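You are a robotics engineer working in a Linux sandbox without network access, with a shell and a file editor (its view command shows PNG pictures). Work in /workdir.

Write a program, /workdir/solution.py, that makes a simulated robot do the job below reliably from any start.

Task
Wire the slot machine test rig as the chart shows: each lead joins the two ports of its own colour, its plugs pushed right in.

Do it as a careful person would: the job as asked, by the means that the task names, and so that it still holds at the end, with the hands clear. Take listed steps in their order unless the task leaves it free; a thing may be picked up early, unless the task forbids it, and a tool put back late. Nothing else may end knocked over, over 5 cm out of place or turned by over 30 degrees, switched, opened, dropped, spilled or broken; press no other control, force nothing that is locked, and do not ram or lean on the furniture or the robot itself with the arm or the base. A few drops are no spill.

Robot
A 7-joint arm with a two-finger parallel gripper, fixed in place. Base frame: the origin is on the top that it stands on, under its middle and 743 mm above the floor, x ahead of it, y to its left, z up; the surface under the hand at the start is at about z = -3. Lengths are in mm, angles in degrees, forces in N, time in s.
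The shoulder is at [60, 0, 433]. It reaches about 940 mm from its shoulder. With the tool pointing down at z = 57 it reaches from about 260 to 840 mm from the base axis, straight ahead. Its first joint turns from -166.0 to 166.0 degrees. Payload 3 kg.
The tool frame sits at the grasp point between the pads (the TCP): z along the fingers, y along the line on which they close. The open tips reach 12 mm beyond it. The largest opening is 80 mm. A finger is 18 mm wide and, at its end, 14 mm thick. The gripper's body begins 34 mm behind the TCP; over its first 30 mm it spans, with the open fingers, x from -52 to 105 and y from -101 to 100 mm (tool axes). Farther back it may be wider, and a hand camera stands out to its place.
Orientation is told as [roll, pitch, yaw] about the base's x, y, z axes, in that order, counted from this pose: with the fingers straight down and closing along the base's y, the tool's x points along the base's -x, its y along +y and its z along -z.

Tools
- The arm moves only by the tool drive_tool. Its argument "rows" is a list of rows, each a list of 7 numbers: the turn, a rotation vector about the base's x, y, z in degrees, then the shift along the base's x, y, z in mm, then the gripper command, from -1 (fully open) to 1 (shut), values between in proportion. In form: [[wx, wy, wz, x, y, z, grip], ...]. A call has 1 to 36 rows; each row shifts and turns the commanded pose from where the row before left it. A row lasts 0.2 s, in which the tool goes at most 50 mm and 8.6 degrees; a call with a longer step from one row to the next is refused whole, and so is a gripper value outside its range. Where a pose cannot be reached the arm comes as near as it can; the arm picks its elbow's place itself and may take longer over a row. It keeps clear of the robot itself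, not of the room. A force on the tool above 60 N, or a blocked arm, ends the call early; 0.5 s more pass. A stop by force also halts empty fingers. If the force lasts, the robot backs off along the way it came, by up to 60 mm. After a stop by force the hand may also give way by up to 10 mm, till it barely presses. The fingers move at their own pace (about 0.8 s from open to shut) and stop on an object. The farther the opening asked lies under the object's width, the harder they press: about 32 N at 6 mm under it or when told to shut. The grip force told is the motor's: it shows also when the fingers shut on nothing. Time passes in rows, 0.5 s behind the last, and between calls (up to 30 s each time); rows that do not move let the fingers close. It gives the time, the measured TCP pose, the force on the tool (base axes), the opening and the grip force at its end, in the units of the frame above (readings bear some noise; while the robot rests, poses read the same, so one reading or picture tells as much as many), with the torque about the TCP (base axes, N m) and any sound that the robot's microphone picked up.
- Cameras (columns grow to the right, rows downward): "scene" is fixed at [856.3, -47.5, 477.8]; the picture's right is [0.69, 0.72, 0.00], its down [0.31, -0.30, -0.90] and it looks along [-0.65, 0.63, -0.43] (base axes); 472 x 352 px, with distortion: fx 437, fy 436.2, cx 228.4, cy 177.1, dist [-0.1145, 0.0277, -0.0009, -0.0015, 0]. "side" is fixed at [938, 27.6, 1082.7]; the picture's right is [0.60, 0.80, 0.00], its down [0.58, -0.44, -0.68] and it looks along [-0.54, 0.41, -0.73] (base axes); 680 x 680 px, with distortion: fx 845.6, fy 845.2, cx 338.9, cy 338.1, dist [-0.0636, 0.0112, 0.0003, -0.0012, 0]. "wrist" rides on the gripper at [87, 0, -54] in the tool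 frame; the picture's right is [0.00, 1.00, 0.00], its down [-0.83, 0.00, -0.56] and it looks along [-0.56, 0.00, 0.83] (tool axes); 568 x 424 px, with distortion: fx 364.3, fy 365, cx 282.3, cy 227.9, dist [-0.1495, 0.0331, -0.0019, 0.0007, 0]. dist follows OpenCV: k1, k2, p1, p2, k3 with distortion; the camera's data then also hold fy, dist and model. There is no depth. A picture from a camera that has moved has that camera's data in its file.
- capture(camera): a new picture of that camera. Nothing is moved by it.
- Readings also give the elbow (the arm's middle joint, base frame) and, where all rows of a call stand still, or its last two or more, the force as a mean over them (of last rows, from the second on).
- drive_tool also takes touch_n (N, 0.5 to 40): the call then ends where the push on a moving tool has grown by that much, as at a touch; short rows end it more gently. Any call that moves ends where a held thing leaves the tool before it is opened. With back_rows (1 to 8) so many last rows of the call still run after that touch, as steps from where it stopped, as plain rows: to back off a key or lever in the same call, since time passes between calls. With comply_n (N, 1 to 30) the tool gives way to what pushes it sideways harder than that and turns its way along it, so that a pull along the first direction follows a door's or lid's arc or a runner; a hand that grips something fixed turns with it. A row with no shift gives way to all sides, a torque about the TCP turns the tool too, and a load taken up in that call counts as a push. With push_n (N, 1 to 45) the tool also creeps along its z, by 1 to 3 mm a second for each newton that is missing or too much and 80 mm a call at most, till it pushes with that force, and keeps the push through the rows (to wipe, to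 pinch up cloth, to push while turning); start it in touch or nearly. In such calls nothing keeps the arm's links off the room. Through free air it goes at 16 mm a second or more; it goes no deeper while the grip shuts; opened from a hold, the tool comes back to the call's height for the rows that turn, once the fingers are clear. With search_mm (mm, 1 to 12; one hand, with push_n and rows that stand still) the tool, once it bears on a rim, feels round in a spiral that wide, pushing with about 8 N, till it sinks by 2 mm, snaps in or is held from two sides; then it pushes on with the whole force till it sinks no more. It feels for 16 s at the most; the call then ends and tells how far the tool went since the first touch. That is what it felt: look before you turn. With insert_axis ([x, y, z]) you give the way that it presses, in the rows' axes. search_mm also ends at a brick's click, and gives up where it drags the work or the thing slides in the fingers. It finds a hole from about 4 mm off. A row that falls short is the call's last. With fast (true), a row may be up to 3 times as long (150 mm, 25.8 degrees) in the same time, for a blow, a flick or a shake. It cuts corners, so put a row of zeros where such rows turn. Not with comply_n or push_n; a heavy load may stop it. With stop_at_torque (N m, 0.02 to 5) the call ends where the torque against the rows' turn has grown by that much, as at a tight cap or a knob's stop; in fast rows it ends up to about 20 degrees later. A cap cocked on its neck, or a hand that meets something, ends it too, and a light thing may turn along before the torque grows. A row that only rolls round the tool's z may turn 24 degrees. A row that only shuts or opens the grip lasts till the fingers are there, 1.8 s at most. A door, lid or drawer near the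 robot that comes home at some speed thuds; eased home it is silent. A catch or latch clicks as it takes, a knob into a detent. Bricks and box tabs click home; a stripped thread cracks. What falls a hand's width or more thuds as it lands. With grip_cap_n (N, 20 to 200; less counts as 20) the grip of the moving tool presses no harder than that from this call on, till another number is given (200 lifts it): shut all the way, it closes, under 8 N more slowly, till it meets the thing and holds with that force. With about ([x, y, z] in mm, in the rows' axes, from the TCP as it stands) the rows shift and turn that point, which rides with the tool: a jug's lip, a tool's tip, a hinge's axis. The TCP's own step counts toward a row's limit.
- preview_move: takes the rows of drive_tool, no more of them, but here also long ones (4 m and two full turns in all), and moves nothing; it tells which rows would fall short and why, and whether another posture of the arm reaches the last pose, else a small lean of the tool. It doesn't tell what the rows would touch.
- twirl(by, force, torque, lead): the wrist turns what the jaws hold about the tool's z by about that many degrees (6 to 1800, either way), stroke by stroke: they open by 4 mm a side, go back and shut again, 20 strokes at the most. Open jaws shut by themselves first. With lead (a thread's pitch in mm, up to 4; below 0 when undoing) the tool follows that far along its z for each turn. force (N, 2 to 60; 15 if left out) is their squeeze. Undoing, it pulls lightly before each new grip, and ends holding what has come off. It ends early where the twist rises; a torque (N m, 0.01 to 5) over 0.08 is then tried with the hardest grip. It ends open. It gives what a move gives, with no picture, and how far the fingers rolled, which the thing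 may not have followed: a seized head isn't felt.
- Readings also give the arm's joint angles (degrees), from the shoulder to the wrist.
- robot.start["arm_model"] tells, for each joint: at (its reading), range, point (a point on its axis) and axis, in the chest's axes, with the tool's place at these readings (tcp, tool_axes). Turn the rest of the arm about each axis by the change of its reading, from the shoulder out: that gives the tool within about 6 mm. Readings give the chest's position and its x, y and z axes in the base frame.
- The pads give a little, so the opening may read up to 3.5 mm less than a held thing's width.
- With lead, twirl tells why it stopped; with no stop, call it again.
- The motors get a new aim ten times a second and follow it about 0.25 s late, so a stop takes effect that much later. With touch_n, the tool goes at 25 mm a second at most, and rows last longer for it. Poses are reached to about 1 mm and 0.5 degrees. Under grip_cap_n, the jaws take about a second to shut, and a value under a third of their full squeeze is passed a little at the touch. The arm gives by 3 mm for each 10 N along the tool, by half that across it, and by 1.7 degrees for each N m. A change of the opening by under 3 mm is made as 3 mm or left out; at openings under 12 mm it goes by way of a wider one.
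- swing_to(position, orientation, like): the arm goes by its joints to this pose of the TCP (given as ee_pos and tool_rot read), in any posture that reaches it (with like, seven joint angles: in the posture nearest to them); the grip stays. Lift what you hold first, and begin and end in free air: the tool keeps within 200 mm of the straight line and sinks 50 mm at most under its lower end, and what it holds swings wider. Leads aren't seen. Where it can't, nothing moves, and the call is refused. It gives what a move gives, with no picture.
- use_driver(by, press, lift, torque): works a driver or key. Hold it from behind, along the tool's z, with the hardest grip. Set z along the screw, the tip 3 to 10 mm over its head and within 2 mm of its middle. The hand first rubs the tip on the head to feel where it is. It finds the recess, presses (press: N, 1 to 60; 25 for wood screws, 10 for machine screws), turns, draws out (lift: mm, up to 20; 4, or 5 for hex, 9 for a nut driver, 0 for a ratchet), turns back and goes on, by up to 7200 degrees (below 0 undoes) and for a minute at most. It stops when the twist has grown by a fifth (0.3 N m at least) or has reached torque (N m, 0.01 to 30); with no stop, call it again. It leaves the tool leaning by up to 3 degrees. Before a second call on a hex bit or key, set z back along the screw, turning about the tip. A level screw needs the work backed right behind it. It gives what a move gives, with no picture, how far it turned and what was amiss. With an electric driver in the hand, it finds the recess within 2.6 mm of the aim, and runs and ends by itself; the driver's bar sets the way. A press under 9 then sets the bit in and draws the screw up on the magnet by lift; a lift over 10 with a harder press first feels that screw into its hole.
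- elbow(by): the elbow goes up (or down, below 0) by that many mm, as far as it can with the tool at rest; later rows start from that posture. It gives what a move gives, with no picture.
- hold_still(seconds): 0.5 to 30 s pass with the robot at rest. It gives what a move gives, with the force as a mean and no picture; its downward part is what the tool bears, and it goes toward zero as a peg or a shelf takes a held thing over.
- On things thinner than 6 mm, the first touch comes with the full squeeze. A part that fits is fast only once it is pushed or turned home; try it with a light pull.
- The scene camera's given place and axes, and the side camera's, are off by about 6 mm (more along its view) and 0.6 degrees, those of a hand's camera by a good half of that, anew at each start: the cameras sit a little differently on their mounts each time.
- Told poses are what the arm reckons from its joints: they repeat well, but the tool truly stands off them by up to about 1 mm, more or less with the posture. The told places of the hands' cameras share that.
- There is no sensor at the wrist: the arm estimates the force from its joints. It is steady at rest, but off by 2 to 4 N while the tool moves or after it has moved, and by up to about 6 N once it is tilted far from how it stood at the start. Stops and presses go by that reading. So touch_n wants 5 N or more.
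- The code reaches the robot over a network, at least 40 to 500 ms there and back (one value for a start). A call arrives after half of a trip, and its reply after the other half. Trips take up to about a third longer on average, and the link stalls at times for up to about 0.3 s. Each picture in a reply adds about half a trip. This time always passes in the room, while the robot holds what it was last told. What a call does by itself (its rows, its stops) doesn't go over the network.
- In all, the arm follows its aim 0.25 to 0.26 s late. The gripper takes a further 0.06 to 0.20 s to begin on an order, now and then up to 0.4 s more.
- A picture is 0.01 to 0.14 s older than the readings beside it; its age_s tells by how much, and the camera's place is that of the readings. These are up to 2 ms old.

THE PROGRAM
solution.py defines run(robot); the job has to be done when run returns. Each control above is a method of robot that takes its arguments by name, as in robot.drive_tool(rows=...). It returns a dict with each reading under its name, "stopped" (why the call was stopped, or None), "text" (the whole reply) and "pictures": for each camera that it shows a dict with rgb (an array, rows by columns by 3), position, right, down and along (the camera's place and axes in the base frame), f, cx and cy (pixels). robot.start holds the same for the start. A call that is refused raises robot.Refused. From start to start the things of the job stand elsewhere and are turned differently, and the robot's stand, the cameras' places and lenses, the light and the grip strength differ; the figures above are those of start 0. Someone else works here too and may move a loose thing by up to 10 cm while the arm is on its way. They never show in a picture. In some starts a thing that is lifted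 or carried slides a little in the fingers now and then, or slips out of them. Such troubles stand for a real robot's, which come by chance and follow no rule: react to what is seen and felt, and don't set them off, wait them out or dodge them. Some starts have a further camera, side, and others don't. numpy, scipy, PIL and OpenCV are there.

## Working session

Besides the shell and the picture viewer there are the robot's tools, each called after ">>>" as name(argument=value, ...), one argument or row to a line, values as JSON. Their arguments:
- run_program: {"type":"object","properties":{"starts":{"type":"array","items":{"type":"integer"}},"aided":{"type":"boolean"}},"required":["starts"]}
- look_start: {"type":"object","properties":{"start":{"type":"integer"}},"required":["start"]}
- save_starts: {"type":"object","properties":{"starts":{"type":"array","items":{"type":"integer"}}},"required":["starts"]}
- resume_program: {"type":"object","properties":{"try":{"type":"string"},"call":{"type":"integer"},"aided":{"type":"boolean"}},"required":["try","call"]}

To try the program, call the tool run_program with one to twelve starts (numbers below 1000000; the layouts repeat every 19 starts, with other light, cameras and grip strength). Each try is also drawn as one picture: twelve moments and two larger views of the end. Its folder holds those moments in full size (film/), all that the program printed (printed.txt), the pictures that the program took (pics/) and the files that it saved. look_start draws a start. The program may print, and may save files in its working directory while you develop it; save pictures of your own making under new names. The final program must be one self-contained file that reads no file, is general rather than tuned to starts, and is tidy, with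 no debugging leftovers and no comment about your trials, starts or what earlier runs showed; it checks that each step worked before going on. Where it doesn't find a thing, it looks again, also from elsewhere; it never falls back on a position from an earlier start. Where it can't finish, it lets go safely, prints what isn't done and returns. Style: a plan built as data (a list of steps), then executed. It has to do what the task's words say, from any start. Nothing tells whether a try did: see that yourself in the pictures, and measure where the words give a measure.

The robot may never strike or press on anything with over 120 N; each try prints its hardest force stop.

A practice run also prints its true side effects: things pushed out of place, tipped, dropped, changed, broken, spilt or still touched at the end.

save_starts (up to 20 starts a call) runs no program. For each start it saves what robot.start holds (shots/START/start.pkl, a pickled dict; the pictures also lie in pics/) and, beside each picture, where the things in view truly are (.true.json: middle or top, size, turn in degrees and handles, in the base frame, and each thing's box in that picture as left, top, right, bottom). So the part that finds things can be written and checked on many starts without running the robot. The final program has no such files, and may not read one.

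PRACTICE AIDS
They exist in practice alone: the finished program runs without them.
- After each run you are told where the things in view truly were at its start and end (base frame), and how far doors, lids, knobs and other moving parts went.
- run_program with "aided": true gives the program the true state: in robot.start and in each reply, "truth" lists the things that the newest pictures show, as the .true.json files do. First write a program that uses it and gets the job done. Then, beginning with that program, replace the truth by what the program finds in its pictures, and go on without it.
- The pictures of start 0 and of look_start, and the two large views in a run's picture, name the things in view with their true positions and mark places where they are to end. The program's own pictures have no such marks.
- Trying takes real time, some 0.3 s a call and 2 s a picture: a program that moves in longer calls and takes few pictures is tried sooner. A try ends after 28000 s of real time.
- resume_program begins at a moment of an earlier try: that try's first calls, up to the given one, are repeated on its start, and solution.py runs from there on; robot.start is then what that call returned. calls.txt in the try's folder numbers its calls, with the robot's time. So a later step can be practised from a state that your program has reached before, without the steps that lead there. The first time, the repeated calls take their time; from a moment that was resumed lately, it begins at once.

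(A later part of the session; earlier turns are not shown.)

```bash
cd /workdir && cat src/d_job.py
```

```text
# ---------------------------------------------------------------- the job

HOVER = 65.0
CARRY = 58.0
STANDOFF = 18.0


class Job:
    """What is known about the rig and the leads, and the steps that the plan is made of."""

    def __init__(self, robot):
        self.robot, self.arm = robot, Arm(robot)
        self.rig = None
        self.measured = set()
        self.loose = {colour: [] for colour in COLOURS}
        self.filled = set()
        self.home = set()

    # ---- getting about

    def fixtures(self):
        return self.rig.boxes() + [box for port in self.filled for box in plug_boxes(Plug(port[0], self.rig.seat(port)))]

    def travel(self, *poses):
        """Goes through free air."""
        if self.arm.move(*poses) or np.linalg.norm(self.arm.pose.pos - poses[-1].pos) > 12:
            raise Setback("the hand did not get to where it was sent")

    def rise(self, height):
        """Lifts the hand gently until no part of it is lower than a height over the table."""
        lack = self.rig.table + height - self.arm.pose.apply(np.r_[PALM, fingers(self.arm.width)])[:, 2].min()
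        if lack > 3:
            self.arm.move(self.arm.pose + lack * UP, step=5, touch_n=20)

    def view(self):
        return View(self.arm.picture(), self.rig.mount)

    def look(self, poses):
        """Takes a picture from the first of these poses that is reachable and clear."""
        boxes = self.fixtures()
        for pose, reachable in zip(poses, self.arm.reachable(poses)):
            if reachable and clearance(pose, boxes) > 15 and self.arm.allows(pose):
                self.travel(pose)
                return self.arm.picture()
        raise Setback("there is no place to look from")

    # ---- the rig

    def find_rig(self):
        """Finds the hub roughly in the fixed cameras, and goes to see it; failing that, looks all round."""
        arm = self.arm
        base = arm.shoulder * [1, 1, 0]
        spots = [hit[1] for hit in find_hub(View(self.robot.start["pictures"]["scene"]), base + [200, 0, 0], 700)[:2]]
        spots += [base + 520 * flat(angle) for angle in (0, -45, -90, 45, 90)]
        self.travel(Pose([*arm.pose.pos[:2], 380], arm.pose.axes))
        for spot in spots:
            azimuth = bearing(spot - base)
            radius = np.clip(np.linalg.norm(spot - base) - 110, 320, 600)
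            self.travel(Pose(base + radius * flat(azimuth) + 380 * UP, hand_axes(azimuth + 180)))
            score, front, heading = find_hub(View(arm.picture()), spot, 350)[0]
            if score > 0.4 and self.confirm_rig(front, heading):
                return
        raise Setback("the rig was not found")

    def confirm_rig(self, front, heading):
        self.rig = Rig(front, heading)
        above = Pose(self.rig.point(0, -110, 340), hand_axes(heading, 20))
        if not self.arm.reachable([above])[0]:
            return False
        self.travel(above)
        picture = self.look([viewpoint(self.rig.point(0, 20, 50), hand_axes(heading, lean), 300, 25) for lean in (40, 30, 20)])
        self.rig = Rig(*find_hub(View(picture), self.rig.point(0, 50, 0), 220, 2.0)[0][1:])
        if sum(self.rig.sight(picture, colour, "tab", (16, 12)) for colour in COLOURS) < 3:
            self.travel(above)
            return False
        self.rig.solve()
        return True

    def measure_hub(self, swing, lean, distance, angle):
        """Sights the hub's marks from one more side, which also shows how the camera sits."""
        axes = [hand_axes(self.rig.heading + swing * share, lean) for share in (1, 0.6, 0.3, 0)]
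        picture = self.look([viewpoint(self.rig.point(0, 0, 45), a, distance, angle) for a in axes])
        for colour in COLOURS:
            self.rig.sight(picture, colour, "tab", (12, 8))
            if lean > 30 and self.rig.sight(picture, colour, "hub", (12, 8)):
                self.measured.add((colour, "hub"))
        self.rig.solve()

    def port_views(self, port, setback=0.0):
        side = np.sign(PORTS[port])
        target = self.rig.mark(*port) - setback * self.rig.inward
        return [viewpoint(target, hand_axes(self.rig.heading - side * swing, lean), distance, 12)
                for swing in (0, 20, 40, 60) for lean in (55, 45) for distance in (200, 250)]

    def measure_port(self, port):
        """Finds a port's field and hole, looking again from elsewhere if need be."""
        views = self.port_views(port)
        for skip, reach in ((0, (14, 10)), (3, (25, 14)), (6, (40, 14)), (9, (40, 14))):
            if self.rig.sight(self.look(views[skip:]), *port, reach):
                self.rig.solve()
                self.measured.add(port)
                return
        raise Setback("the port was not found")

    # ---- the leads

    def overlook(self, spot, distance=300.0, slant=0.0):
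        """Looks down on the table round a spot, and notes the plugs that lie there."""
        rig = self.rig
        far = -np.sign((spot - self.arm.shoulder) @ rig.along)
        poses = [viewpoint(spot, hand_axes(rig.heading + swing, lean + slant, far * roll), distance, lean)
                 for swing in (0, 25 * far) for roll in (0, 10, 20, 30) for lean in (30, 20, 40)]
        overview = Overview(View(self.look(poses), rig.mount), rig, self.fixtures()[1:])
        for colour, fresh in overview.plugs.items():
            unseen = [plug for plug in self.loose[colour]
                      if not overview.lookup(overview.seen, plug.pose.apply(SIGNS * [35, 25, 0])).all()
                      and all(np.linalg.norm(plug.pose.pos - other.pose.pos) > 25 for other in fresh)]
            self.loose[colour] = (fresh + unseen)[:self.free_ends(colour)]
        return overview

    def free_ends(self, colour):
        return 2 - sum(port[0] == colour for port in self.filled)

    def scan(self, u):
        self.overlook(self.rig.point(u, -100, 0), 330)

    def choose_plug(self, port):
        """Of a lead's loose plugs, the one that lies toward a port."""
        colour, kind = port
        outward = np.sign(PORTS[colour, "unit"]) * (1 if kind == "unit" else -1)
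        return max(self.loose[colour], key=lambda plug: outward * self.rig.local(plug.pose.pos)[0])

    def locate(self, port):
        """Gives the plug for a port as it lies now, with an overview of its surroundings."""
        colour = port[0]
        middle = (PORTS[colour, "hub"] + PORTS[colour, "unit"]) / 2
        places = [(PORTS[port], -100, 330, 0), (middle, -110, 380, 0), (PORTS[colour, "hub"], -130, 300, 15),
                  (PORTS[colour, "unit"], -130, 300, 15), (middle, -170, 260, -10), (-middle, -110, 380, 0)]
        for u, n, distance, slant in places:
            if len(self.loose[colour]) < self.free_ends(colour):
                self.overlook(self.rig.point(u, n, 0), distance, slant)
            if len(self.loose[colour]) == self.free_ends(colour):
                break
        for _ in range(3):
            if not self.loose[colour]:
                break
            spot = self.choose_plug(port).pose.pos
            overview = self.overlook(spot, 250)
            if self.loose[colour]:
                plug = self.choose_plug(port)
                if any(plug is fresh for fresh in overview.plugs[colour]) and np.linalg.norm(plug.pose.pos - spot) < 70:
                    return plug, overview
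        raise Setback("the plug was not found")

    # ---- choosing a grasp

    def grasps_at(self, plug, overview):
        """The grasps that take a plug where it is, the best first."""
        fixtures = self.fixtures()
        neighbours = [box for plugs in self.loose.values() for other in plugs
                      if 1 < np.linalg.norm(other.pose.pos - plug.pose.pos) < 120 for box in plug_boxes(other)]
        cables = overview.others(plug.colour) if overview else None
        rated = []
        for grasp in self.reaching(GRASPS, plug.pose, (0, 0, HOVER)):
            hand = plug.pose @ grasp.hold
            if clearance(hand, fixtures) < 3.5 or (neighbours and clearance(hand, neighbours) < 1):
                continue
            if hand.apply(PALM)[:, 2].min() < self.rig.table + 12:
                continue
            cost = grasp.cost
            if overview:
                tips = hand.apply(np.r_[fingers(GAPE), fingers(BODY[1] + 2)])
                heights = tips[:, 2] - self.rig.table
                struck = overview.lookup(cables, tips)
                cost += 4 * struck[heights < 4.5].any() + 1.5 * struck[heights < 12].any()
                cost += 8 * overview.lookup(cables, plug.pose.apply(skin((grasp.along - 8, -6, 0), (grasp.along + 12, 6, 0), 2))).any()
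            rated.append((cost, grasp))
        return [grasp for _, grasp in sorted(rated, key=lambda pair: pair[0])]

    def reaching(self, grasps, pose, offset):
        """The grasps with which the arm reaches a plug's pose, and that pose shifted along its own axes."""
        kinds = list({grasp[:3] for grasp in grasps})
        if not kinds:
            return []
        holds = [Grasp(*kind, -4, 0).hold for kind in kinds]
        good = self.arm.reachable([pose @ (hold + shift) for shift in (0, np.array(offset)) for hold in holds])
        kinds = {kind for kind, ok in zip(kinds, good.reshape(2, -1).all(0)) if ok}
        return [grasp for grasp in grasps if grasp[:3] in kinds]

    def grasps_into(self, port, grasps):
        """Of some grasps, those that can push a plug into a port."""
        seat, fixtures = self.rig.seat(port), self.fixtures()
        grasps = self.reaching([grasp for grasp in grasps if grasp.firm], seat, (-STANDOFF - 12, 0, CARRY - PORT_HEIGHT))
        return [grasp for grasp in grasps if clearance(seat @ grasp.hold, fixtures) > 3]

    def way(self, start, goal):
        """The poses through which a plug is carried, up to the one over its goal."""
        poses = [Pose([*pose.pos[:2], self.rig.table + CARRY], pose.axes) for pose in (start, goal)]
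        nearness = self.rig.local(start.pos)[1] + 55
        if nearness > 0:
            poses.insert(1, poses[0] + -nearness * self.rig.inward)
        return poses

    def first_allowed(self, plug, grasps, goal, *onward):
        for grasp in grasps[:25]:
            poses = [plug.pose + HOVER * UP, plug.pose, *self.way(plug.pose, goal), goal, *onward]
            if self.arm.allows(*[pose @ grasp.hold for pose in poses]):
                return grasp
        return None

    def approach(self, port):
        """The pose of a plug whose nose stands just off a port."""
        return self.rig.seat(port) + -(NOSES[port[0]][0] + STANDOFF) * self.rig.inward

    def clear_spots(self, plug, port, overview):
        """Poses on the table from which a plug is easy to take to its port, the best first."""
        rig = self.rig
        taken = overview.others(plug.colour) | ~overview.seen
        mates = [other.pose.pos for other in self.loose[plug.colour] if other is not plug]
        anchors = [rig.seat(other).pos for other in self.filled if other[0] == plug.colour]
        patch = plane(np.zeros(3), flat(0), flat(90), 36, 34, 3)
        here, rated = rig.local(plug.pose.pos), []
        for u, n in itertools.product(here[0] + np.arange(-120, 121, 15), range(-165, -65, 15)):
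            pose = Pose(rig.point(u, n, BODY[2] / 2), turn(UP, rig.heading))
            taut = any(np.linalg.norm(pose.pos - anchor) > max(np.linalg.norm(plug.pose.pos - anchor), np.linalg.norm(
                rig.seat(port).pos - anchor)) + 10 for anchor in anchors)
            if not taut and all(np.linalg.norm(pose.pos - mate) > 60 for mate in mates):
                crowd = overview.lookup(taken, pose.apply(patch)).mean()
                rated.append((1500 * crowd + np.linalg.norm(pose.pos - plug.pose.pos) / 2 + abs(u - PORTS[port]) / 4 + abs(n + 105) / 3, pose))
        return [pose for _, pose in sorted(rated, key=lambda pair: pair[0])]

    def plan_shift(self, plug, port, overview, grasps):
        """A grasp and a clear spot to lay a plug on, from where it can go to its port."""
        fixtures, entering = self.fixtures(), self.grasps_into(port, GRASPS)
        for spot in self.clear_spots(plug, port, overview)[:12]:
            if self.reaching(entering, spot, (0, 0, HOVER)):
                fitting = [grasp for grasp in self.reaching(grasps, spot, (0, 0, HOVER))[:60] if clearance(spot @ grasp.hold, fixtures) > 6]
                grasp = self.first_allowed(plug, fitting[:6], spot)
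                if grasp:
                    return grasp, spot
        return None, None

    # ---- handling a plug

    def take(self, hand, grasp):
        """Comes down on a plug from above and closes the fingers on it."""
        arm = self.arm
        spare = (GAPE - BODY[1]) / 2 * np.sin(np.radians(abs(grasp.roll))) * UP
        arm.move(hand + 25 * UP, hand + spare, step=5, touch_n=10)
        if arm.pose.pos[2] > (hand + spare).pos[2] + 3:
            raise Setback("something is in the fingers' way")
        if grasp.roll:
            arm.move(hand + spare, step=5, touch_n=10)
            arm.grip = 1 - (BODY[1] + 4) / 40
            arm.move(hand + 0.4 * spare)
        arm.grip = 1.0
        arm.move(hand)
        arm.stay()
        if not (3 if grasp.by_relief else 12) < arm.width < 21:
            raise Setback("the fingers did not close on the plug alone")

    def pick(self, plug, grasp):
        """Takes a loose plug, after a last look from close by. Gives the hand's pose in the plug's axes."""
        arm, hold = self.arm, grasp.hold
        arm.open(GAPE)
        self.travel(plug.pose @ hold + HOVER * UP)
        score, pose = fit_plug(self.view(), plug.colour, plug.pose, LYING)
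        if score < 0.45 or np.linalg.norm(pose.pos - plug.pose.pos) > 7:
            raise Setback("the plug has moved")
        pose = Pose([*pose.pos[:2], self.rig.table + BODY[2] / 2], turn(UP, pose.heading))
        self.take(pose @ hold, grasp)
        found = pose.inverse.apply(arm.pose.pos)
        return Pose([found[0], hold.pos[1], found[2]], hold.axes)

    def carry(self, hold, *poses):
        """Takes the held plug through poses, and stops where it catches or slips out."""
        if self.arm.move(*[pose @ hold for pose in poses], step=5, pace=4, touch_n=14) or self.arm.width < 3:
            raise Setback("the plug caught on something or slipped out")

    def lay(self, hold, spot):
        self.carry(hold, *self.way(self.arm.pose @ hold.inverse, spot), spot + 20 * UP)
        self.arm.move(spot @ hold + UP, step=3, touch_n=7)
        self.let_go()

    def let_go(self):
        self.arm.open(GAPE)
        self.rise(HOVER)

    def check_hold(self, port, hold):
        """Sees how the plug really sits in the fingers. Gives the hand's pose in its axes, if that still does for the port."""
        view, expected = self.view(), self.arm.pose @ hold.inverse
        score, pose = fit_plug(view, port[0], expected, HELD)
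        if score < 0.8:
            guesses = [expected.nudged(np.array([x, 0, z, 0, pitch, 0])) for x in (-7, 0, 7) for z in (0, -5) for pitch in (-12, 0, 12)]
            score, pose = max(((score + 0.1, pose), *(fit_plug(view, port[0], guess, HELD) for guess in guesses)), key=lambda fit: fit[0])
        hold = pose.inverse @ self.arm.pose
        seated = self.rig.seat(port) @ hold
        if score < 0.6 or clearance(seated, self.fixtures(), BODY[1]) < 1 or not self.arm.allows(self.approach(port) @ hold, seated):
            raise Setback("the plug sits badly in the fingers")
        return hold

    def lack(self, port, hold):
        """How far the held plug is from being right in."""
        return -self.rig.seat(port).inverse.apply((self.arm.pose @ hold.inverse).pos)[0]

    def push(self, port, hold):
        """Pushes ever harder till the plug snaps in, giving way sideways, then eases off. Tells whether it went in."""
        arm, inward = self.arm, self.rig.inward
        aim = arm.pose.pos
        for _ in range(16):
            push = -arm.force @ inward
            limit = 18 if arm.snapped else 50
            if push > limit or self.lack(port, hold) < -4:
                break
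            step = np.clip((limit + 4 - push) / 6, 1, 5) * inward + 0.15 * (arm.force + push * inward)
            aim = aim + step
            if arm.shift(step):
                aim = arm.pose.pos
                break
        inside = arm.snapped or self.lack(port, hold) < 1.5
        arm.shift(0.9 * (arm.pose.pos - aim))
        return inside

    def insert(self, port, hold):
        """Puts the held plug into its port, feeling for the hole where the nose meets the rim."""
        arm, inward, nose = self.arm, self.rig.inward, NOSES[port[0]][0]
        for attempt in range(3):
            hold = self.check_hold(port, hold)
            seated = self.rig.seat(port) @ hold
            arm.snapped = False
            self.carry(hold, self.approach(port), self.rig.seat(port) + -(nose + 5) * inward)
            arm.move(seated + 3 * inward, step=2, touch_n=12)
            if not arm.snapped and (attempt or self.lack(port, hold) > 10):
                arm.move(arm.pose + -2 * inward)
                arm.stay(2, push_n=20, search_mm=3 + attempt, insert_axis=inward.tolist())
            if self.lack(port, hold) < 10 and self.push(port, hold):
                return
            arm.move(arm.pose + -(nose + STANDOFF - self.lack(port, hold)) * inward, step=4)
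        raise Setback("the plug did not go in")

    def push_from_behind(self, port, gap):
        """Pushes home a plug that stands out of its port, with the fingers behind its body."""
        seat, fixtures = self.rig.seat(port), self.fixtures()
        others = [box for box in fixtures if box.distance(seat.pos) > 15]
        for grasp in self.reaching([grasp for grasp in GRASPS if grasp.by_relief], seat, (-gap, 0, HOVER)):
            hand = seat @ grasp.hold + -gap * self.rig.inward
            if clearance(seat @ grasp.hold, others) > 3 and self.arm.allows(hand + HOVER * UP, hand):
                self.travel(hand + HOVER * UP)
                self.take(hand, grasp)
                self.arm.snapped = False
                self.push(port, grasp.hold + 3 * flat(0))
                return self.let_go()
        raise Setback("the plug cannot be reached from behind")

    def inspect(self, port):
        """Looks at a port. Gives how far its plug stands out of it, or None if it has none."""
        seat = self.rig.seat(port)
        views = self.port_views(port, 20)
        for skip in (0, 3):
            view = View(self.look(views[skip:]), self.rig.mount)
            fits = [fit_plug(view, port[0], seat + -out * self.rig.inward, PLUGGED, 6) for out in (0, 6)]
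            score, pose = max(fits, key=lambda fit: fit[0])
            offset = seat.inverse.apply(pose.pos)
            if score > 0.5 and abs(offset[1]) < 3 and -4 < -offset[0] < NOSES[port[0]][0] + 1:
                return -offset[0]
        return None

    def recover(self):
        """Lays down whatever is held, away from the faces, and lifts the hand."""
        arm = self.arm
        if self.rig is None:
            return
        if arm.grip == 1 and arm.width > 3:
            lowest = arm.pose.apply(fingers(arm.width))[:, 2].min() - self.rig.table
            if lowest > 10:
                arm.move(arm.pose + -max(self.rig.local(arm.pose.pos)[1] + 100, 0) * self.rig.inward, step=5, touch_n=20)
                arm.move(arm.pose + (2 - lowest) * UP, step=4, touch_n=8)
        self.let_go()

    # ---- wiring

    def plan_direct(self, plug, port, overview, grasps, choosy):
        """A grasp that takes a plug straight to its port. While choosy, only a good one, of a plug that lies free."""
        entering = self.grasps_into(port, GRASPS)
        usable = set(entering)
        if choosy:
            footprint = plug.pose.apply(skin((-29, -11, 0), (24, 11, 0), 2))
            if not entering or overview.lookup(overview.others(plug.colour), footprint).sum() > 4:
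                return None
            usable = {grasp for grasp in entering if grasp.cost < entering[0].cost + 3.2}
        return self.first_allowed(plug, [grasp for grasp in grasps if grasp in usable], self.approach(port), self.rig.seat(port))

    def bring(self, port):
        """Takes a loose plug to its port and pushes it in, by way of a clear spot where it lies badly."""
        colour = port[0]
        for shifts in range(3):
            plug, overview = self.locate(port)
            grasps = self.grasps_at(plug, overview)
            grasp, spot = self.plan_direct(plug, port, overview, grasps, shifts == 0), None
            if grasp is None:
                grasp, spot = self.plan_shift(plug, port, overview, grasps)
            if grasp is None:
                grasp = self.plan_direct(plug, port, overview, grasps, False)
            if grasp is None:
                break
            hold = self.pick(plug, grasp)
            rest = [other for other in self.loose[colour] if other is not plug]
            if spot is None:
                self.carry(hold, *self.way(plug.pose, self.approach(port)), self.approach(port))
                self.loose[colour] = rest + [Plug(colour, self.rig.seat(port) + -70 * self.rig.inward + -23 * UP)]
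                self.insert(port, hold)
                self.loose[colour] = rest
                self.filled.add(port)
                return self.let_go()
            self.lay(hold, spot)
            self.loose[colour] = rest + [Plug(colour, spot)]
        raise Setback("the plug cannot be taken where it lies")

    def connect(self, port):
        """Sees to it that a port has its plug, right in."""
        if port not in self.measured:
            self.measure_port(port)
        self.home.discard(port)
        if port not in self.filled:
            self.bring(port)
        gap = self.inspect(port)
        if gap is not None and gap > 1.8:
            self.push_from_behind(port, gap)
            gap = self.inspect(port)
        if gap is None:
            self.filled.discard(port)
        if gap is None or gap > 1.8:
            raise Setback("the plug is not right in")
        self.home.add(port)

    def withdraw(self):
        self.let_go()
        self.rise(150)

    def port_order(self):
        """The ports, lead by lead, such that few loose plugs end up under a lead that is already wired."""
        places = {colour: [self.rig.local(plug.pose.pos) for plug in plugs] for colour, plugs in self.loose.items()}

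        def trouble(first, later):
            left, right = sorted((PORTS[first, "hub"], PORTS[first, "unit"]))
            short = right - left < 200
            buried = sum(left - 25 < u < right + 25 and n > (-140 if short else -190) for u, n, _ in places[later])
            crowded = sum(np.linalg.norm(a - b) < 45 for a in places[first] for b in places[later])
            return buried * (2 if short else 1) + 0.4 * crowded + 0.01 * (right - left) / 100

        def nearness(port):
            return self.rig.local(self.choose_plug(port).pose.pos)[1] if self.loose[port[0]] else 0

        leads = min(itertools.permutations(COLOURS), key=lambda order: sum(trouble(*pair) for pair in itertools.combinations(order, 2)))
        return [port for colour in leads for port in sorted(((colour, "hub"), (colour, "unit")), key=nearness)]
```

```bash
cd /workdir && cat src/e_plan.py dev/trace.py
```

```text
# ---------------------------------------------------------------- the plan

Step = namedtuple("Step", "action args tries")

SURVEY = [
    Step("find_rig", (), 2),
    Step("measure_hub", (0, 55, 220, 25), 1),
    Step("measure_hub", (-35, 45, 220, 22), 1),
    Step("measure_hub", (0, 5, 200, 20), 1),
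    Step("measure_hub", (50, 45, 220, 22), 1),
    *[Step("measure_port", ((colour, "unit"),), 1) for colour in ("yellow", "red", "green", "blue")],
    *[Step("scan", (u,), 1) for u in (250, 0, -250)],
]


def wiring_plan(ports):
    """Every port is connected, then all are gone over twice more: each look mends what it finds amiss."""
    return [Step("connect", (port,), tries) for tries in (4, 4) for port in ports]


def execute(job, plan):
    for step in plan:
        for _ in range(step.tries):
            try:
                getattr(job, step.action)(*step.args)
                break
            except (Setback, job.robot.Refused):
                job.recover()
        if job.rig is None:
            return


def run(robot):
    job = Job(robot)
    execute(job, SURVEY)
    if job.rig is not None:
        execute(job, wiring_plan(job.port_order()))
        job.withdraw()
    undone = [f"{colour} plug at the {kind}" for colour, kind in PORTS if (colour, kind) not in job.home]
    print("Not done: " + ", ".join(undone) if undone else "All eight plugs are in.")


import sys, pickle as _pk, time as _time, traceback as _tb
_say = open("say.txt", "w"); _depth = [0]; _J = [None]
def _fmt(x):
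    j = _J[0]
    if isinstance(x, Pose):
        if j is not None and j.rig is not None and np.linalg.norm(x.pos) > 100:
            l = j.rig.frame.inverse @ x
            return "P(%.1f %.1f %.1f h%.0f)" % (*l.pos, wrap(l.heading - 90))
        return "p(%.1f %.1f %.1f)" % tuple(x.pos)
    if isinstance(x, Grasp): return "G" + str(tuple(x))
    if isinstance(x, Plug): return x.colour + _fmt(x.pose)
    if isinstance(x, (list, tuple)):
        return "[" + " ".join(_fmt(y) for y in x[:4]) + (" ..%d" % len(x) if len(x) > 4 else "") + "]"
    if isinstance(x, (float, np.floating)): return "%.2f" % x
    if isinstance(x, np.ndarray): return str(x.round(1)) if x.size < 8 else "arr"
    if isinstance(x, (Overview, View, dict)): return type(x).__name__
    return str(x)
def _note(*a): print("  " * _depth[0] + " ".join(map(str, a)), file=_say, flush=True)
class _Rec:
    def __init__(s, robot):
        s._r = robot; s.start = robot.start; s.Refused = robot.Refused; s.log = [("start", {}, robot.start)]; s.prev = 0
    def __getattr__(s, name):
        f = getattr(s._r, name)
        def call(**kw):
            r = f(**kw); s.log.append((name, kw, r)); j = _J[0]; n = len(s.log) - 1
            if name == "drive_tool":
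                odd = {k: v for k, v in r.items() if k.startswith(("out of", "heard", "the tool went", "the fore", "the upper", "the hand"))}
                if j.rig is not None and (r["stopped"] or odd or sys._getframe(3).f_code.co_name == "push"):
                    f_ = np.array(r["wrist_force"]) @ j.rig.frame.axes
                    _note("#%d t%.0f" % (n, r["clock"]), j.rig.local(r["ee_pos"]).round(1), "F", f_.round(0), "w", r["gripper_width"], {k: v for k, v in kw.items() if k not in ("rows", "insert_axis")}, ("TOUCH" if "as much as was asked" in (r["stopped"] or "") else (r["stopped"] or "")[8:75]), odd or "")
            if name == "capture": s.lastpic = n
            if name == "preview_move" and "would fall short" in r: _note("#%d preview" % n, r["would fall short"][:90])
            if name == "capture": s.lastpic = n
            return r
        return call
def _wrap(cls, name):
    f = getattr(cls, name, None)
    if f is None: return
    def g(self, *a, **k):
        if cls is Job: _J[0] = self
        quiet = name in ("check_hold", "inspect", "overlook", "plan_shift", "locate", "port_order")
        if not quiet: _note(name, *map(_fmt, a))
        _depth[0] += 1
        try: r = f(self, *a, **k)
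        except Exception as e:
            _note("!!", name, repr(e)); raise
        finally: _depth[0] -= 1
        if name == "check_hold":
            d = a[1] @ r.inverse
            _note("hold #%d" % self.robot.lastpic, d.pos.round(1), Rotation.from_matrix(d.axes).as_rotvec(degrees=True).round(1))
        elif name == "overlook": _note("overlook #%d" % self.robot.lastpic, *[_fmt(p) for v in r.plugs.values() for p in v])
        elif name in ("in_hand", "locate"): pass
        elif name == "inspect": _note("inspect #%d" % self.robot.lastpic, _fmt(r))
        elif quiet or r is not None: _note("=", name, _fmt(r))
        return r
    setattr(cls, name, g)
for _n in "find_rig overlook locate plan_shift pick lay check_hold insert push inspect recover connect withdraw push_from_behind port_order".split(): _wrap(Job, _n)
_run = run
def run(robot):
    r = _Rec(robot); t0 = _time.process_time()
    try: _run(r)
    except Exception: _note(_tb.format_exc()); print("CRASH", _tb.format_exc()[-300:])
    finally:
        _note("cpu %.0f" % (_time.process_time() - t0))
        _pk.dump((r.log, _J[0].rig.state if _J[0] and _J[0].rig else None), open("log.pkl", "wb"))
```

```bash
cd /workdir && cat src/b_vision.py
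```

```text
# ---------------------------------------------------------------- pictures

def opponent(rgb):
    """Brightness, red against green and warm against blue, on a log scale."""
    v = np.log(np.asarray(rgb, np.float32) + 12)
    return np.stack([v.mean(-1), v[..., 0] - v[..., 1], (v[..., 0] + v[..., 1]) / 2 - v[..., 2]], -1)


class View:
    """A picture with its camera, corrected for how the camera really sits on its mount."""

    def __init__(self, picture, mount=np.zeros(6)):
        self.rgb = picture["rgb"]
        u, _, vt = np.linalg.svd(np.array([picture["right"], picture["down"], picture["along"]], float))
        self.eye = np.array(picture["position"], float) + mount[:3] @ (u @ vt)
        self.axes = Rotation.from_rotvec(mount[3:], degrees=True).as_matrix() @ u @ vt
        self.focal = np.array([picture["f"], picture.get("fy", picture["f"])])
        self.centre = np.array([picture["cx"], picture["cy"]])
        self.dist = np.array(picture.get("dist", np.zeros(5)), float)
        self.tints = None

    def pixels(self, points):
        q = (np.asarray(points, float) - self.eye) @ self.axes.T
        depth = np.maximum(q[..., 2], 1e-3)
        x, y = np.clip(q[..., 0] / depth, -1.3, 1.3), np.clip(q[..., 1] / depth, -1.3, 1.3)
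        k1, k2, p1, p2, k3 = self.dist
        r = x * x + y * y
        gain = 1 + r * (k1 + r * (k2 + r * k3))
        bent = np.stack([x * gain + 2 * p1 * x * y + p2 * (r + 2 * x * x),
                         y * gain + p1 * (r + 2 * y * y) + 2 * p2 * x * y], -1)
        return bent * self.focal + self.centre

    def sample(self, image, points):
        px = self.pixels(points).astype(np.float32)
        height, width = image.shape[:2]
        inside = (px[..., 0] >= 0) & (px[..., 0] <= width - 1) & (px[..., 1] >= 0) & (px[..., 1] <= height - 1)
        return cv2.remap(image, px[..., 0], px[..., 1], cv2.INTER_LINEAR, borderMode=cv2.BORDER_REPLICATE), inside

    def tint(self, colour):
        """How far each pixel leans to a lead's colour."""
        if self.tints is None:
            light, red, warm = np.moveaxis(opponent(cv2.GaussianBlur(np.float32(self.rgb), (0, 0), 0.9)), -1, 0)
            self.tints = {
                "yellow": warm + 0.25 * (light - 4.5) - 2 * np.maximum(np.abs(red - 0.12) - 0.15, 0),
                "red": red,
                "blue": np.minimum(-warm, 0.5 * red - warm + 0.1),
                "green": np.minimum(-red, warm - 0.5 * red + 0.1),
            }
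        return self.tints[colour]


# ---------------------------------------------------------------- finding the rig

def rounded_box(grid, size, radius):
    q = np.abs(grid[..., :2]) - np.array(size) / 2 + radius
    distance = np.linalg.norm(np.maximum(q, 0), axis=-1) + np.minimum(q.max(-1), 0) - radius
    return np.clip(0.5 - distance / 0.8, 0, 1).astype(np.float32)


def peak(scores):
    """The best score and its place from the middle, to a part of a cell."""
    row, col = np.unravel_index(scores.argmax(), scores.shape)
    if row in (0, scores.shape[0] - 1) or col in (0, scores.shape[1] - 1):
        return 0.0, np.zeros(2)
    offset = []
    for index, line in ((col, scores[row]), (row, scores[:, col])):
        a, b, c = line[index - 1:index + 2]
        offset.append(index + 0.5 * (a - c) / min(a - 2 * b + c, -1e-9) - (len(line) - 1) / 2)
    return float(scores.max()), np.array(offset)


def find_hub(view, centre, reach, step=4.0):
    """Places that look like the hub's top, as (score, middle of its face, heading), the best first."""
    top = np.full((96, 196, 3), 225, np.uint8)
    top[58:88, 13:184] = 140
    top[33:42, 14:94] = 130
    for k, rgb in enumerate(COLOURS.values()):
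        top[4:14, 12 + 48 * k:40 + 48 * k] = rgb
    weights = np.float32([1, 1.5, 1.5])
    pattern = cv2.GaussianBlur(opponent(top), (0, 0), 1.5) * weights
    pattern = cv2.resize(pattern, None, fx=1 / step, fy=1 / step, interpolation=cv2.INTER_AREA)
    image = opponent(cv2.GaussianBlur(view.rgb, (0, 0), 0.8)) * weights
    origin = np.array([centre[0], centre[1], HUB_HEIGHT])
    level, seen = view.sample(image, plane(origin, flat(0), flat(90), reach, reach, step))
    level = level + np.random.default_rng(0).normal(0, 0.04, level.shape).astype(np.float32)
    seen = cv2.erode(seen.astype(np.uint8), np.ones((15, 15), np.uint8))
    size, middle = level.shape[0], (level.shape[0] - 1) / 2
    rows, cols = pattern.shape[:2]
    found = []
    for angle in range(0, 360, 4):
        spin = cv2.getRotationMatrix2D((middle, middle), angle, 1)
        turned = cv2.warpAffine(level, spin, (size, size), borderMode=cv2.BORDER_REFLECT)
        scores = cv2.matchTemplate(turned, pattern, cv2.TM_CCOEFF_NORMED)
        scores *= cv2.warpAffine(seen, spin, (size, size))[rows // 2:, cols // 2:][:scores.shape[0], :scores.shape[1]]
        _, score, _, (col, row) = cv2.minMaxLoc(scores)
        front = origin + step * ((col + (cols - 1) / 2 - middle) * flat(angle) + (row - 0.5 - middle) * flat(angle + 90))
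        found.append((score, front * [1, 1, 0], angle + 90.0))
    best = []
    for hit in sorted(found, key=lambda hit: -hit[0]):
        if all(np.linalg.norm(hit[1] - other[1]) > 120 for other in best):
            best.append(hit)
    return best


def find_mark(view, centre, right, up, colour, size, hole, reach, step=0.4):
    """The score and the pixel of a coloured tab, or of a port's field with its hole."""
    half = np.array(size) / 2 + 3
    grid = plane(np.zeros(3), flat(0), flat(90), *half, step)
    pattern = rounded_box(grid, size, 2.5 if hole else 0.5)
    if hole:
        pattern = pattern - rounded_box(grid, hole, 3.0 if hole[0] == hole[1] else 0.3)
    hue = opponent(COLOURS[colour])[1:]
    image = opponent(view.rgb)[..., 1:] @ (hue / np.linalg.norm(hue))
    patch, seen = view.sample(image, plane(centre, right, up, *(half + reach), step))
    scores = cv2.matchTemplate(patch, pattern, cv2.TM_CCOEFF_NORMED)
    scores[cv2.matchTemplate(np.float32(~seen), np.ones_like(pattern), cv2.TM_CCORR) > 0.5] = 0
    score, offset = peak(scores)
    return score, view.pixels(centre + step * (offset[0] * right + offset[1] * up))


class Rig:
    """The row of devices and the wrist camera's seat, fitted together to all sightings of the coloured marks."""

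    def __init__(self, front, heading):
        self.guess = np.r_[np.zeros(6), front, heading, np.zeros(8)]
        self.spread = np.r_[[4.0] * 3, [0.4] * 3, 30, 30, 12, 5, [25.0, 10.0] * 4]
        self.state = self.guess.copy()
        self.sightings = []

    mount = property(lambda self: self.state[:6])
    heading = property(lambda self: self.state[9])
    frame = property(lambda self: Pose(self.state[6:9], turn(UP, self.heading - 90)))
    table = property(lambda self: self.state[8])
    along = property(lambda self: flat(self.heading - 90))
    inward = property(lambda self: flat(self.heading))

    def point(self, u, n, h):
        return self.state[6:9] + u * self.along + n * self.inward + h * UP

    def local(self, points):
        return self.frame.inverse.apply(points)

    def mark(self, colour, kind):
        if kind == "tab":
            return self.point(PORTS[colour, "hub"], TAB_SETBACK, HUB_HEIGHT)
        shift = self.state[10:].reshape(4, 2)[list(COLOURS).index(colour)] * (kind == "unit")
        return self.point(PORTS[colour, kind] + shift[0], shift[1], PORT_HEIGHT)

    def seat(self, port):
        """The pose of a plug that is right in."""
        return Pose(self.mark(*port) - BODY[0] / 2 * self.inward, turn(UP, self.heading))

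    def boxes(self):
        """The devices and the chart behind them."""
        boxes = [Box(self.frame, (-300, 110, -50), (300, 400, 280))]
        for name, (width, depth, height) in DEVICES.items():
            u, n, _ = np.zeros(3) if name == "hub" else self.local(self.mark(name, "unit"))
            boxes.append(Box(self.frame, (u - width / 2 - 3, n, -50), (u + width / 2 + 3, n + depth, height + 2)))
        return boxes

    def sight(self, picture, colour, kind, reach):
        shape = (self.inward, colour, TAB, None) if kind == "tab" else (UP, colour, FIELD, HOLES[colour])
        score, pixel = find_mark(View(picture, self.mount), self.mark(colour, kind), self.along, *shape, np.array(reach))
        if score > 0.58:
            self.sightings.append((picture, colour, kind, pixel))
        return score > 0.58

    def misfit(self, state):
        self.state = state
        pictures = {id(sighting[0]): sighting[0] for sighting in self.sightings}
        views = {key: View(picture, self.mount) for key, picture in pictures.items()}
        errors = [views[id(picture)].pixels(self.mark(colour, kind)) - pixel for picture, colour, kind, pixel in self.sightings]
        return np.concatenate(errors + [0.5 * (state - self.guess) / self.spread])

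    def solve(self):
        self.state = least_squares(self.misfit, self.state, loss="soft_l1", x_scale=self.spread).x


# ---------------------------------------------------------------- finding plugs

Plug = namedtuple("Plug", "colour pose")

# How far a plug may be off its guessed pose: along and about its own x, y and z.
LYING = (8, 8, 0.5, 1, 1, 25)
HELD = (5, 1.5, 4, 6, 7, 1.5)
PLUGGED = (6, 1, 0.3, 1, 0.5, 2)


def plug_parts(colour):
    """Corner points of a plug's three convex parts: rounded body, strain relief and nose."""
    octant = np.array([v for v in np.ndindex(3, 3, 3) if max(v) == 2], float)
    body = SIGNS[:, None] * (BODY / 2 - 2 + 2 * octant / np.linalg.norm(octant, axis=1, keepdims=True))
    ring = np.array([[0, *flat(angle)[:2]] for angle in range(0, 360, 30)])
    relief = np.r_[4.5 * ring - [16, 0, 0], 2.75 * ring - [29, 0, 0]]
    nose = SIGNS * np.array(NOSES[colour]) / 2 + [(BODY[0] + NOSES[colour][0]) / 2, 0, 0]
    return body.reshape(-1, 3), relief, nose


def plug_boxes(plug):
    return [Box(plug.pose, part.min(0) - 30 * UP, part.max(0)) for part in plug_parts(plug.colour)]


def contour(view, pose, colour):
    """Points of a plug that lie on its coloured outline in a view, and the outward directions in the picture."""
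    parts = plug_parts(colour)
    pixels = [view.pixels(pose.apply(part)).astype(np.float32) for part in parts]
    hulls = [cv2.convexHull(px, returnPoints=False)[:, 0] for px in pixels]
    facing = pose.inverse.apply(view.eye)[0] > BODY[0] / 2
    points, normals = [], []
    for k, count, covers in ((0, 60, (1, 2) if facing else (1,)), (1, 20, (0,))):
        loop = np.r_[hulls[k], hulls[k][0]]
        sides = np.diff(pixels[k][loop], axis=0)
        run = np.r_[0, np.cumsum(np.linalg.norm(sides, axis=1) + 1e-6)]
        stops = np.linspace(0, run[-1], count, endpoint=False)
        spots = np.stack([np.interp(stops, run, column) for column in parts[k][loop].T], 1)
        keep = spots[:, 0] > -28
        for other in covers:
            shape = pixels[other][hulls[other]]
            keep &= [cv2.pointPolygonTest(shape, px.tolist(), True) < -1.5 for px in view.pixels(pose.apply(spots))]
        points.append(spots[keep])
        normals.append(sides[np.searchsorted(run, stops[keep], "right") - 1, ::-1] * [1, -1])
    if facing:
        _, width, height = NOSES[colour]
        root = np.array([[BODY[0] / 2, y, height / 2] for y in range(-4, 5, 2) if abs(y) < width / 2 - 1])
        across = view.pixels(pose.apply(root + [0, 1, 0])) - view.pixels(pose.apply(root))
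        points.append(root)
        normals.append(across[:, ::-1] * [-1, 1])
    normals = np.concatenate(normals)
    return np.concatenate(points), normals / (np.linalg.norm(normals, axis=1, keepdims=True) + 1e-9)


def edges(image, pixels, normals, reach):
    """Where an image falls off most along each direction, and by how much (nan outside the picture)."""
    offsets = np.arange(-reach - 2, reach + 2.01, 0.5)
    spots = (pixels[:, None] + offsets[:, None] * normals[:, None]).astype(np.float32)
    profile = cv2.remap(image, spots[..., 0], spots[..., 1], cv2.INTER_LINEAR, borderValue=np.nan)
    fall = np.nan_to_num(profile[:, :-4] - profile[:, 4:])
    index = 1 + (fall * np.exp(-0.5 * (offsets[2:-2] / (reach + 1)) ** 2))[:, 1:-1].argmax(1)
    before, best, after = (fall[np.arange(len(fall)), index + k] for k in (-1, 0, 1))
    shift = np.clip(0.5 * (before - after) / np.minimum(before - 2 * best + after, -1e-6), -1, 1)
    return offsets[2:-2][index] + 0.5 * shift, np.where(np.isnan(profile).any(1), np.nan, best)


def fit_plug(view, colour, guess, spread, front=np.inf):
    """Lays a plug's outline (behind x = front) on a picture. Gives the share of it that was found, and the pose."""
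    change, spread = np.zeros(6), np.array(spread, float)
    scale = view.focal[0] / np.linalg.norm(guess.pos - view.eye)
    for reach in np.array([6, 5, 3, 2, 1.5]) * scale:
        pose = guess.nudged(change)
        points, normals = contour(view, pose, colour)
        points, normals = points[points[:, 0] < front], normals[points[:, 0] < front]
        if len(points) < 15:
            return 0.0, guess
        pixels = view.pixels(pose.apply(points))
        offset, fall = edges(view.tint(colour), pixels, normals, max(2.0, reach))
        seen = ~np.isnan(fall)
        if seen.sum() < 15:
            return 0.0, guess
        weight = np.clip(np.nan_to_num(fall) / max(0.6 * np.nanmedian(fall), 0.07), 0, 1) ** 2
        moved = [view.pixels(guess.nudged(change + step).apply(points)) for step in 0.1 * np.eye(6)]
        slopes = ((np.array(moved) - pixels) * normals).sum(2).T / 0.1
        trust = weight
        for _ in range(5):
            step = np.linalg.solve(slopes.T * trust @ slopes + np.diag(spread ** -2), slopes.T * trust @ offset - change / spread ** 2)
            miss = (offset - slopes @ step) / (0.5 + 0.15 * reach)
            trust = weight / (1 + miss ** 2)
        change += step
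    found = weight * (np.abs(miss) < 2)
    x, y = points[:, 0], points[:, 1]
    zones = [x < -18, (x > -18) & (x < -14), (np.abs(x) < 14) & (y > 0), (np.abs(x) < 14) & (y < 0), x > 14]
    shares = [found[zone & seen].mean() for zone in zones if (zone & seen).any()]
    return float(np.mean(shares) + min(shares)) / 2, guess.nudged(change)


class Overview:
    """One picture laid flat on the table: the plugs that lie there and the spots that each lead covers."""

    STEP = 1.5

    def __init__(self, view, rig, hidden):
        self.view = view
        height = view.eye[2] - rig.table
        centre = view.eye - view.axes[2] * height / min(view.axes[2, 2], -0.5)
        reach = min(height, 300)
        self.grid = plane(np.r_[centre[:2], rig.table + 6], flat(0), flat(90), reach, reach, self.STEP)
        inward = rig.local(self.grid)[..., 1]
        seen = np.uint8(view.sample(view.rgb, self.grid)[1] & (inward < 40))
        for box in hidden:
            rays = np.maximum(box.corners, [-np.inf, -np.inf, rig.table]) - view.eye
            shadow = view.eye + rays * (6 - height) / np.minimum(rays[:, 2:], -10)
            cv2.fillConvexPoly(seen, cv2.convexHull(np.int32((shadow - self.grid[0, 0])[:, :2] / self.STEP)), 0)
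        self.seen = seen > 0
        self.covered, self.plugs = {}, {}
        disc = cv2.getStructuringElement(cv2.MORPH_ELLIPSE, (7, 7))
        top = self.seen & (inward > -200)
        for colour, least in (("yellow", 0.1), ("red", 0.12), ("blue", -0.1), ("green", -0.1)):
            image = view.sample(view.tint(colour), self.grid)[0]
            ground = cv2.medianBlur(np.uint8(np.clip(100 * (image + 1), 0, 255)), 45) / 100 - 1
            ground = np.maximum(ground, max(least, np.median(image[top]) if top.any() else least))
            rise = np.float32(np.maximum(image - ground, 0) * (self.seen & (image > least + 0.25)))
            self.covered[colour] = rise > 0.25
            self.plugs[colour] = self.fit_blobs(colour, cv2.morphologyEx(rise, cv2.MORPH_OPEN, disc))

    def fit_blobs(self, colour, solid):
        bumps = cv2.GaussianBlur(np.minimum(solid, 0.5), (0, 0), 6 / self.STEP)
        found = []
        for _ in range(5):
            row, col = np.unravel_index(bumps.argmax(), bumps.shape)
            if bumps[row, col] < 0.08:
                break
            cv2.circle(bumps, (int(col), int(row)), int(20 / self.STEP), 0, -1)
            blob = self.grid[(np.linalg.norm(self.grid - self.grid[row, col], axis=-1) < 24) & (solid > solid[row, col] / 2)]
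            if len(blob) < 20:
                continue
            heading = bearing(np.linalg.eigh(np.cov(blob.T))[1][:, -1])
            fits = []
            for extras in ((0, 180), (45, 90, 135, 225, 270, 315)):
                if all(score < 0.7 for score, _ in fits):
                    fits += [fit_plug(self.view, colour, Pose(blob.mean(0) + UP, turn(UP, heading + extra)), LYING) for extra in extras]
            found.append(max(fits, key=lambda fit: fit[0]))
        plugs = []
        for score, pose in sorted(found, key=lambda fit: -fit[0]):
            if score > 0.48 and all(np.linalg.norm(pose.pos - other.pose.pos) > 15 for other in plugs):
                plugs.append(Plug(colour, Pose(pose.pos, turn(UP, pose.heading))))
        return plugs

    def lookup(self, mask, points):
        cells = np.round((np.asarray(points) - self.grid[0, 0])[..., :2] / self.STEP).astype(int)
        inside = ((cells >= 0) & (cells < len(mask))).all(-1)
        cells = np.clip(cells, 0, len(mask) - 1)
        return mask[cells[..., 1], cells[..., 0]] & inside

    def others(self, colour):
        """The spots covered by the leads of the other colours."""
        return np.any([mask for other, mask in self.covered.items() if other != colour], 0)
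```

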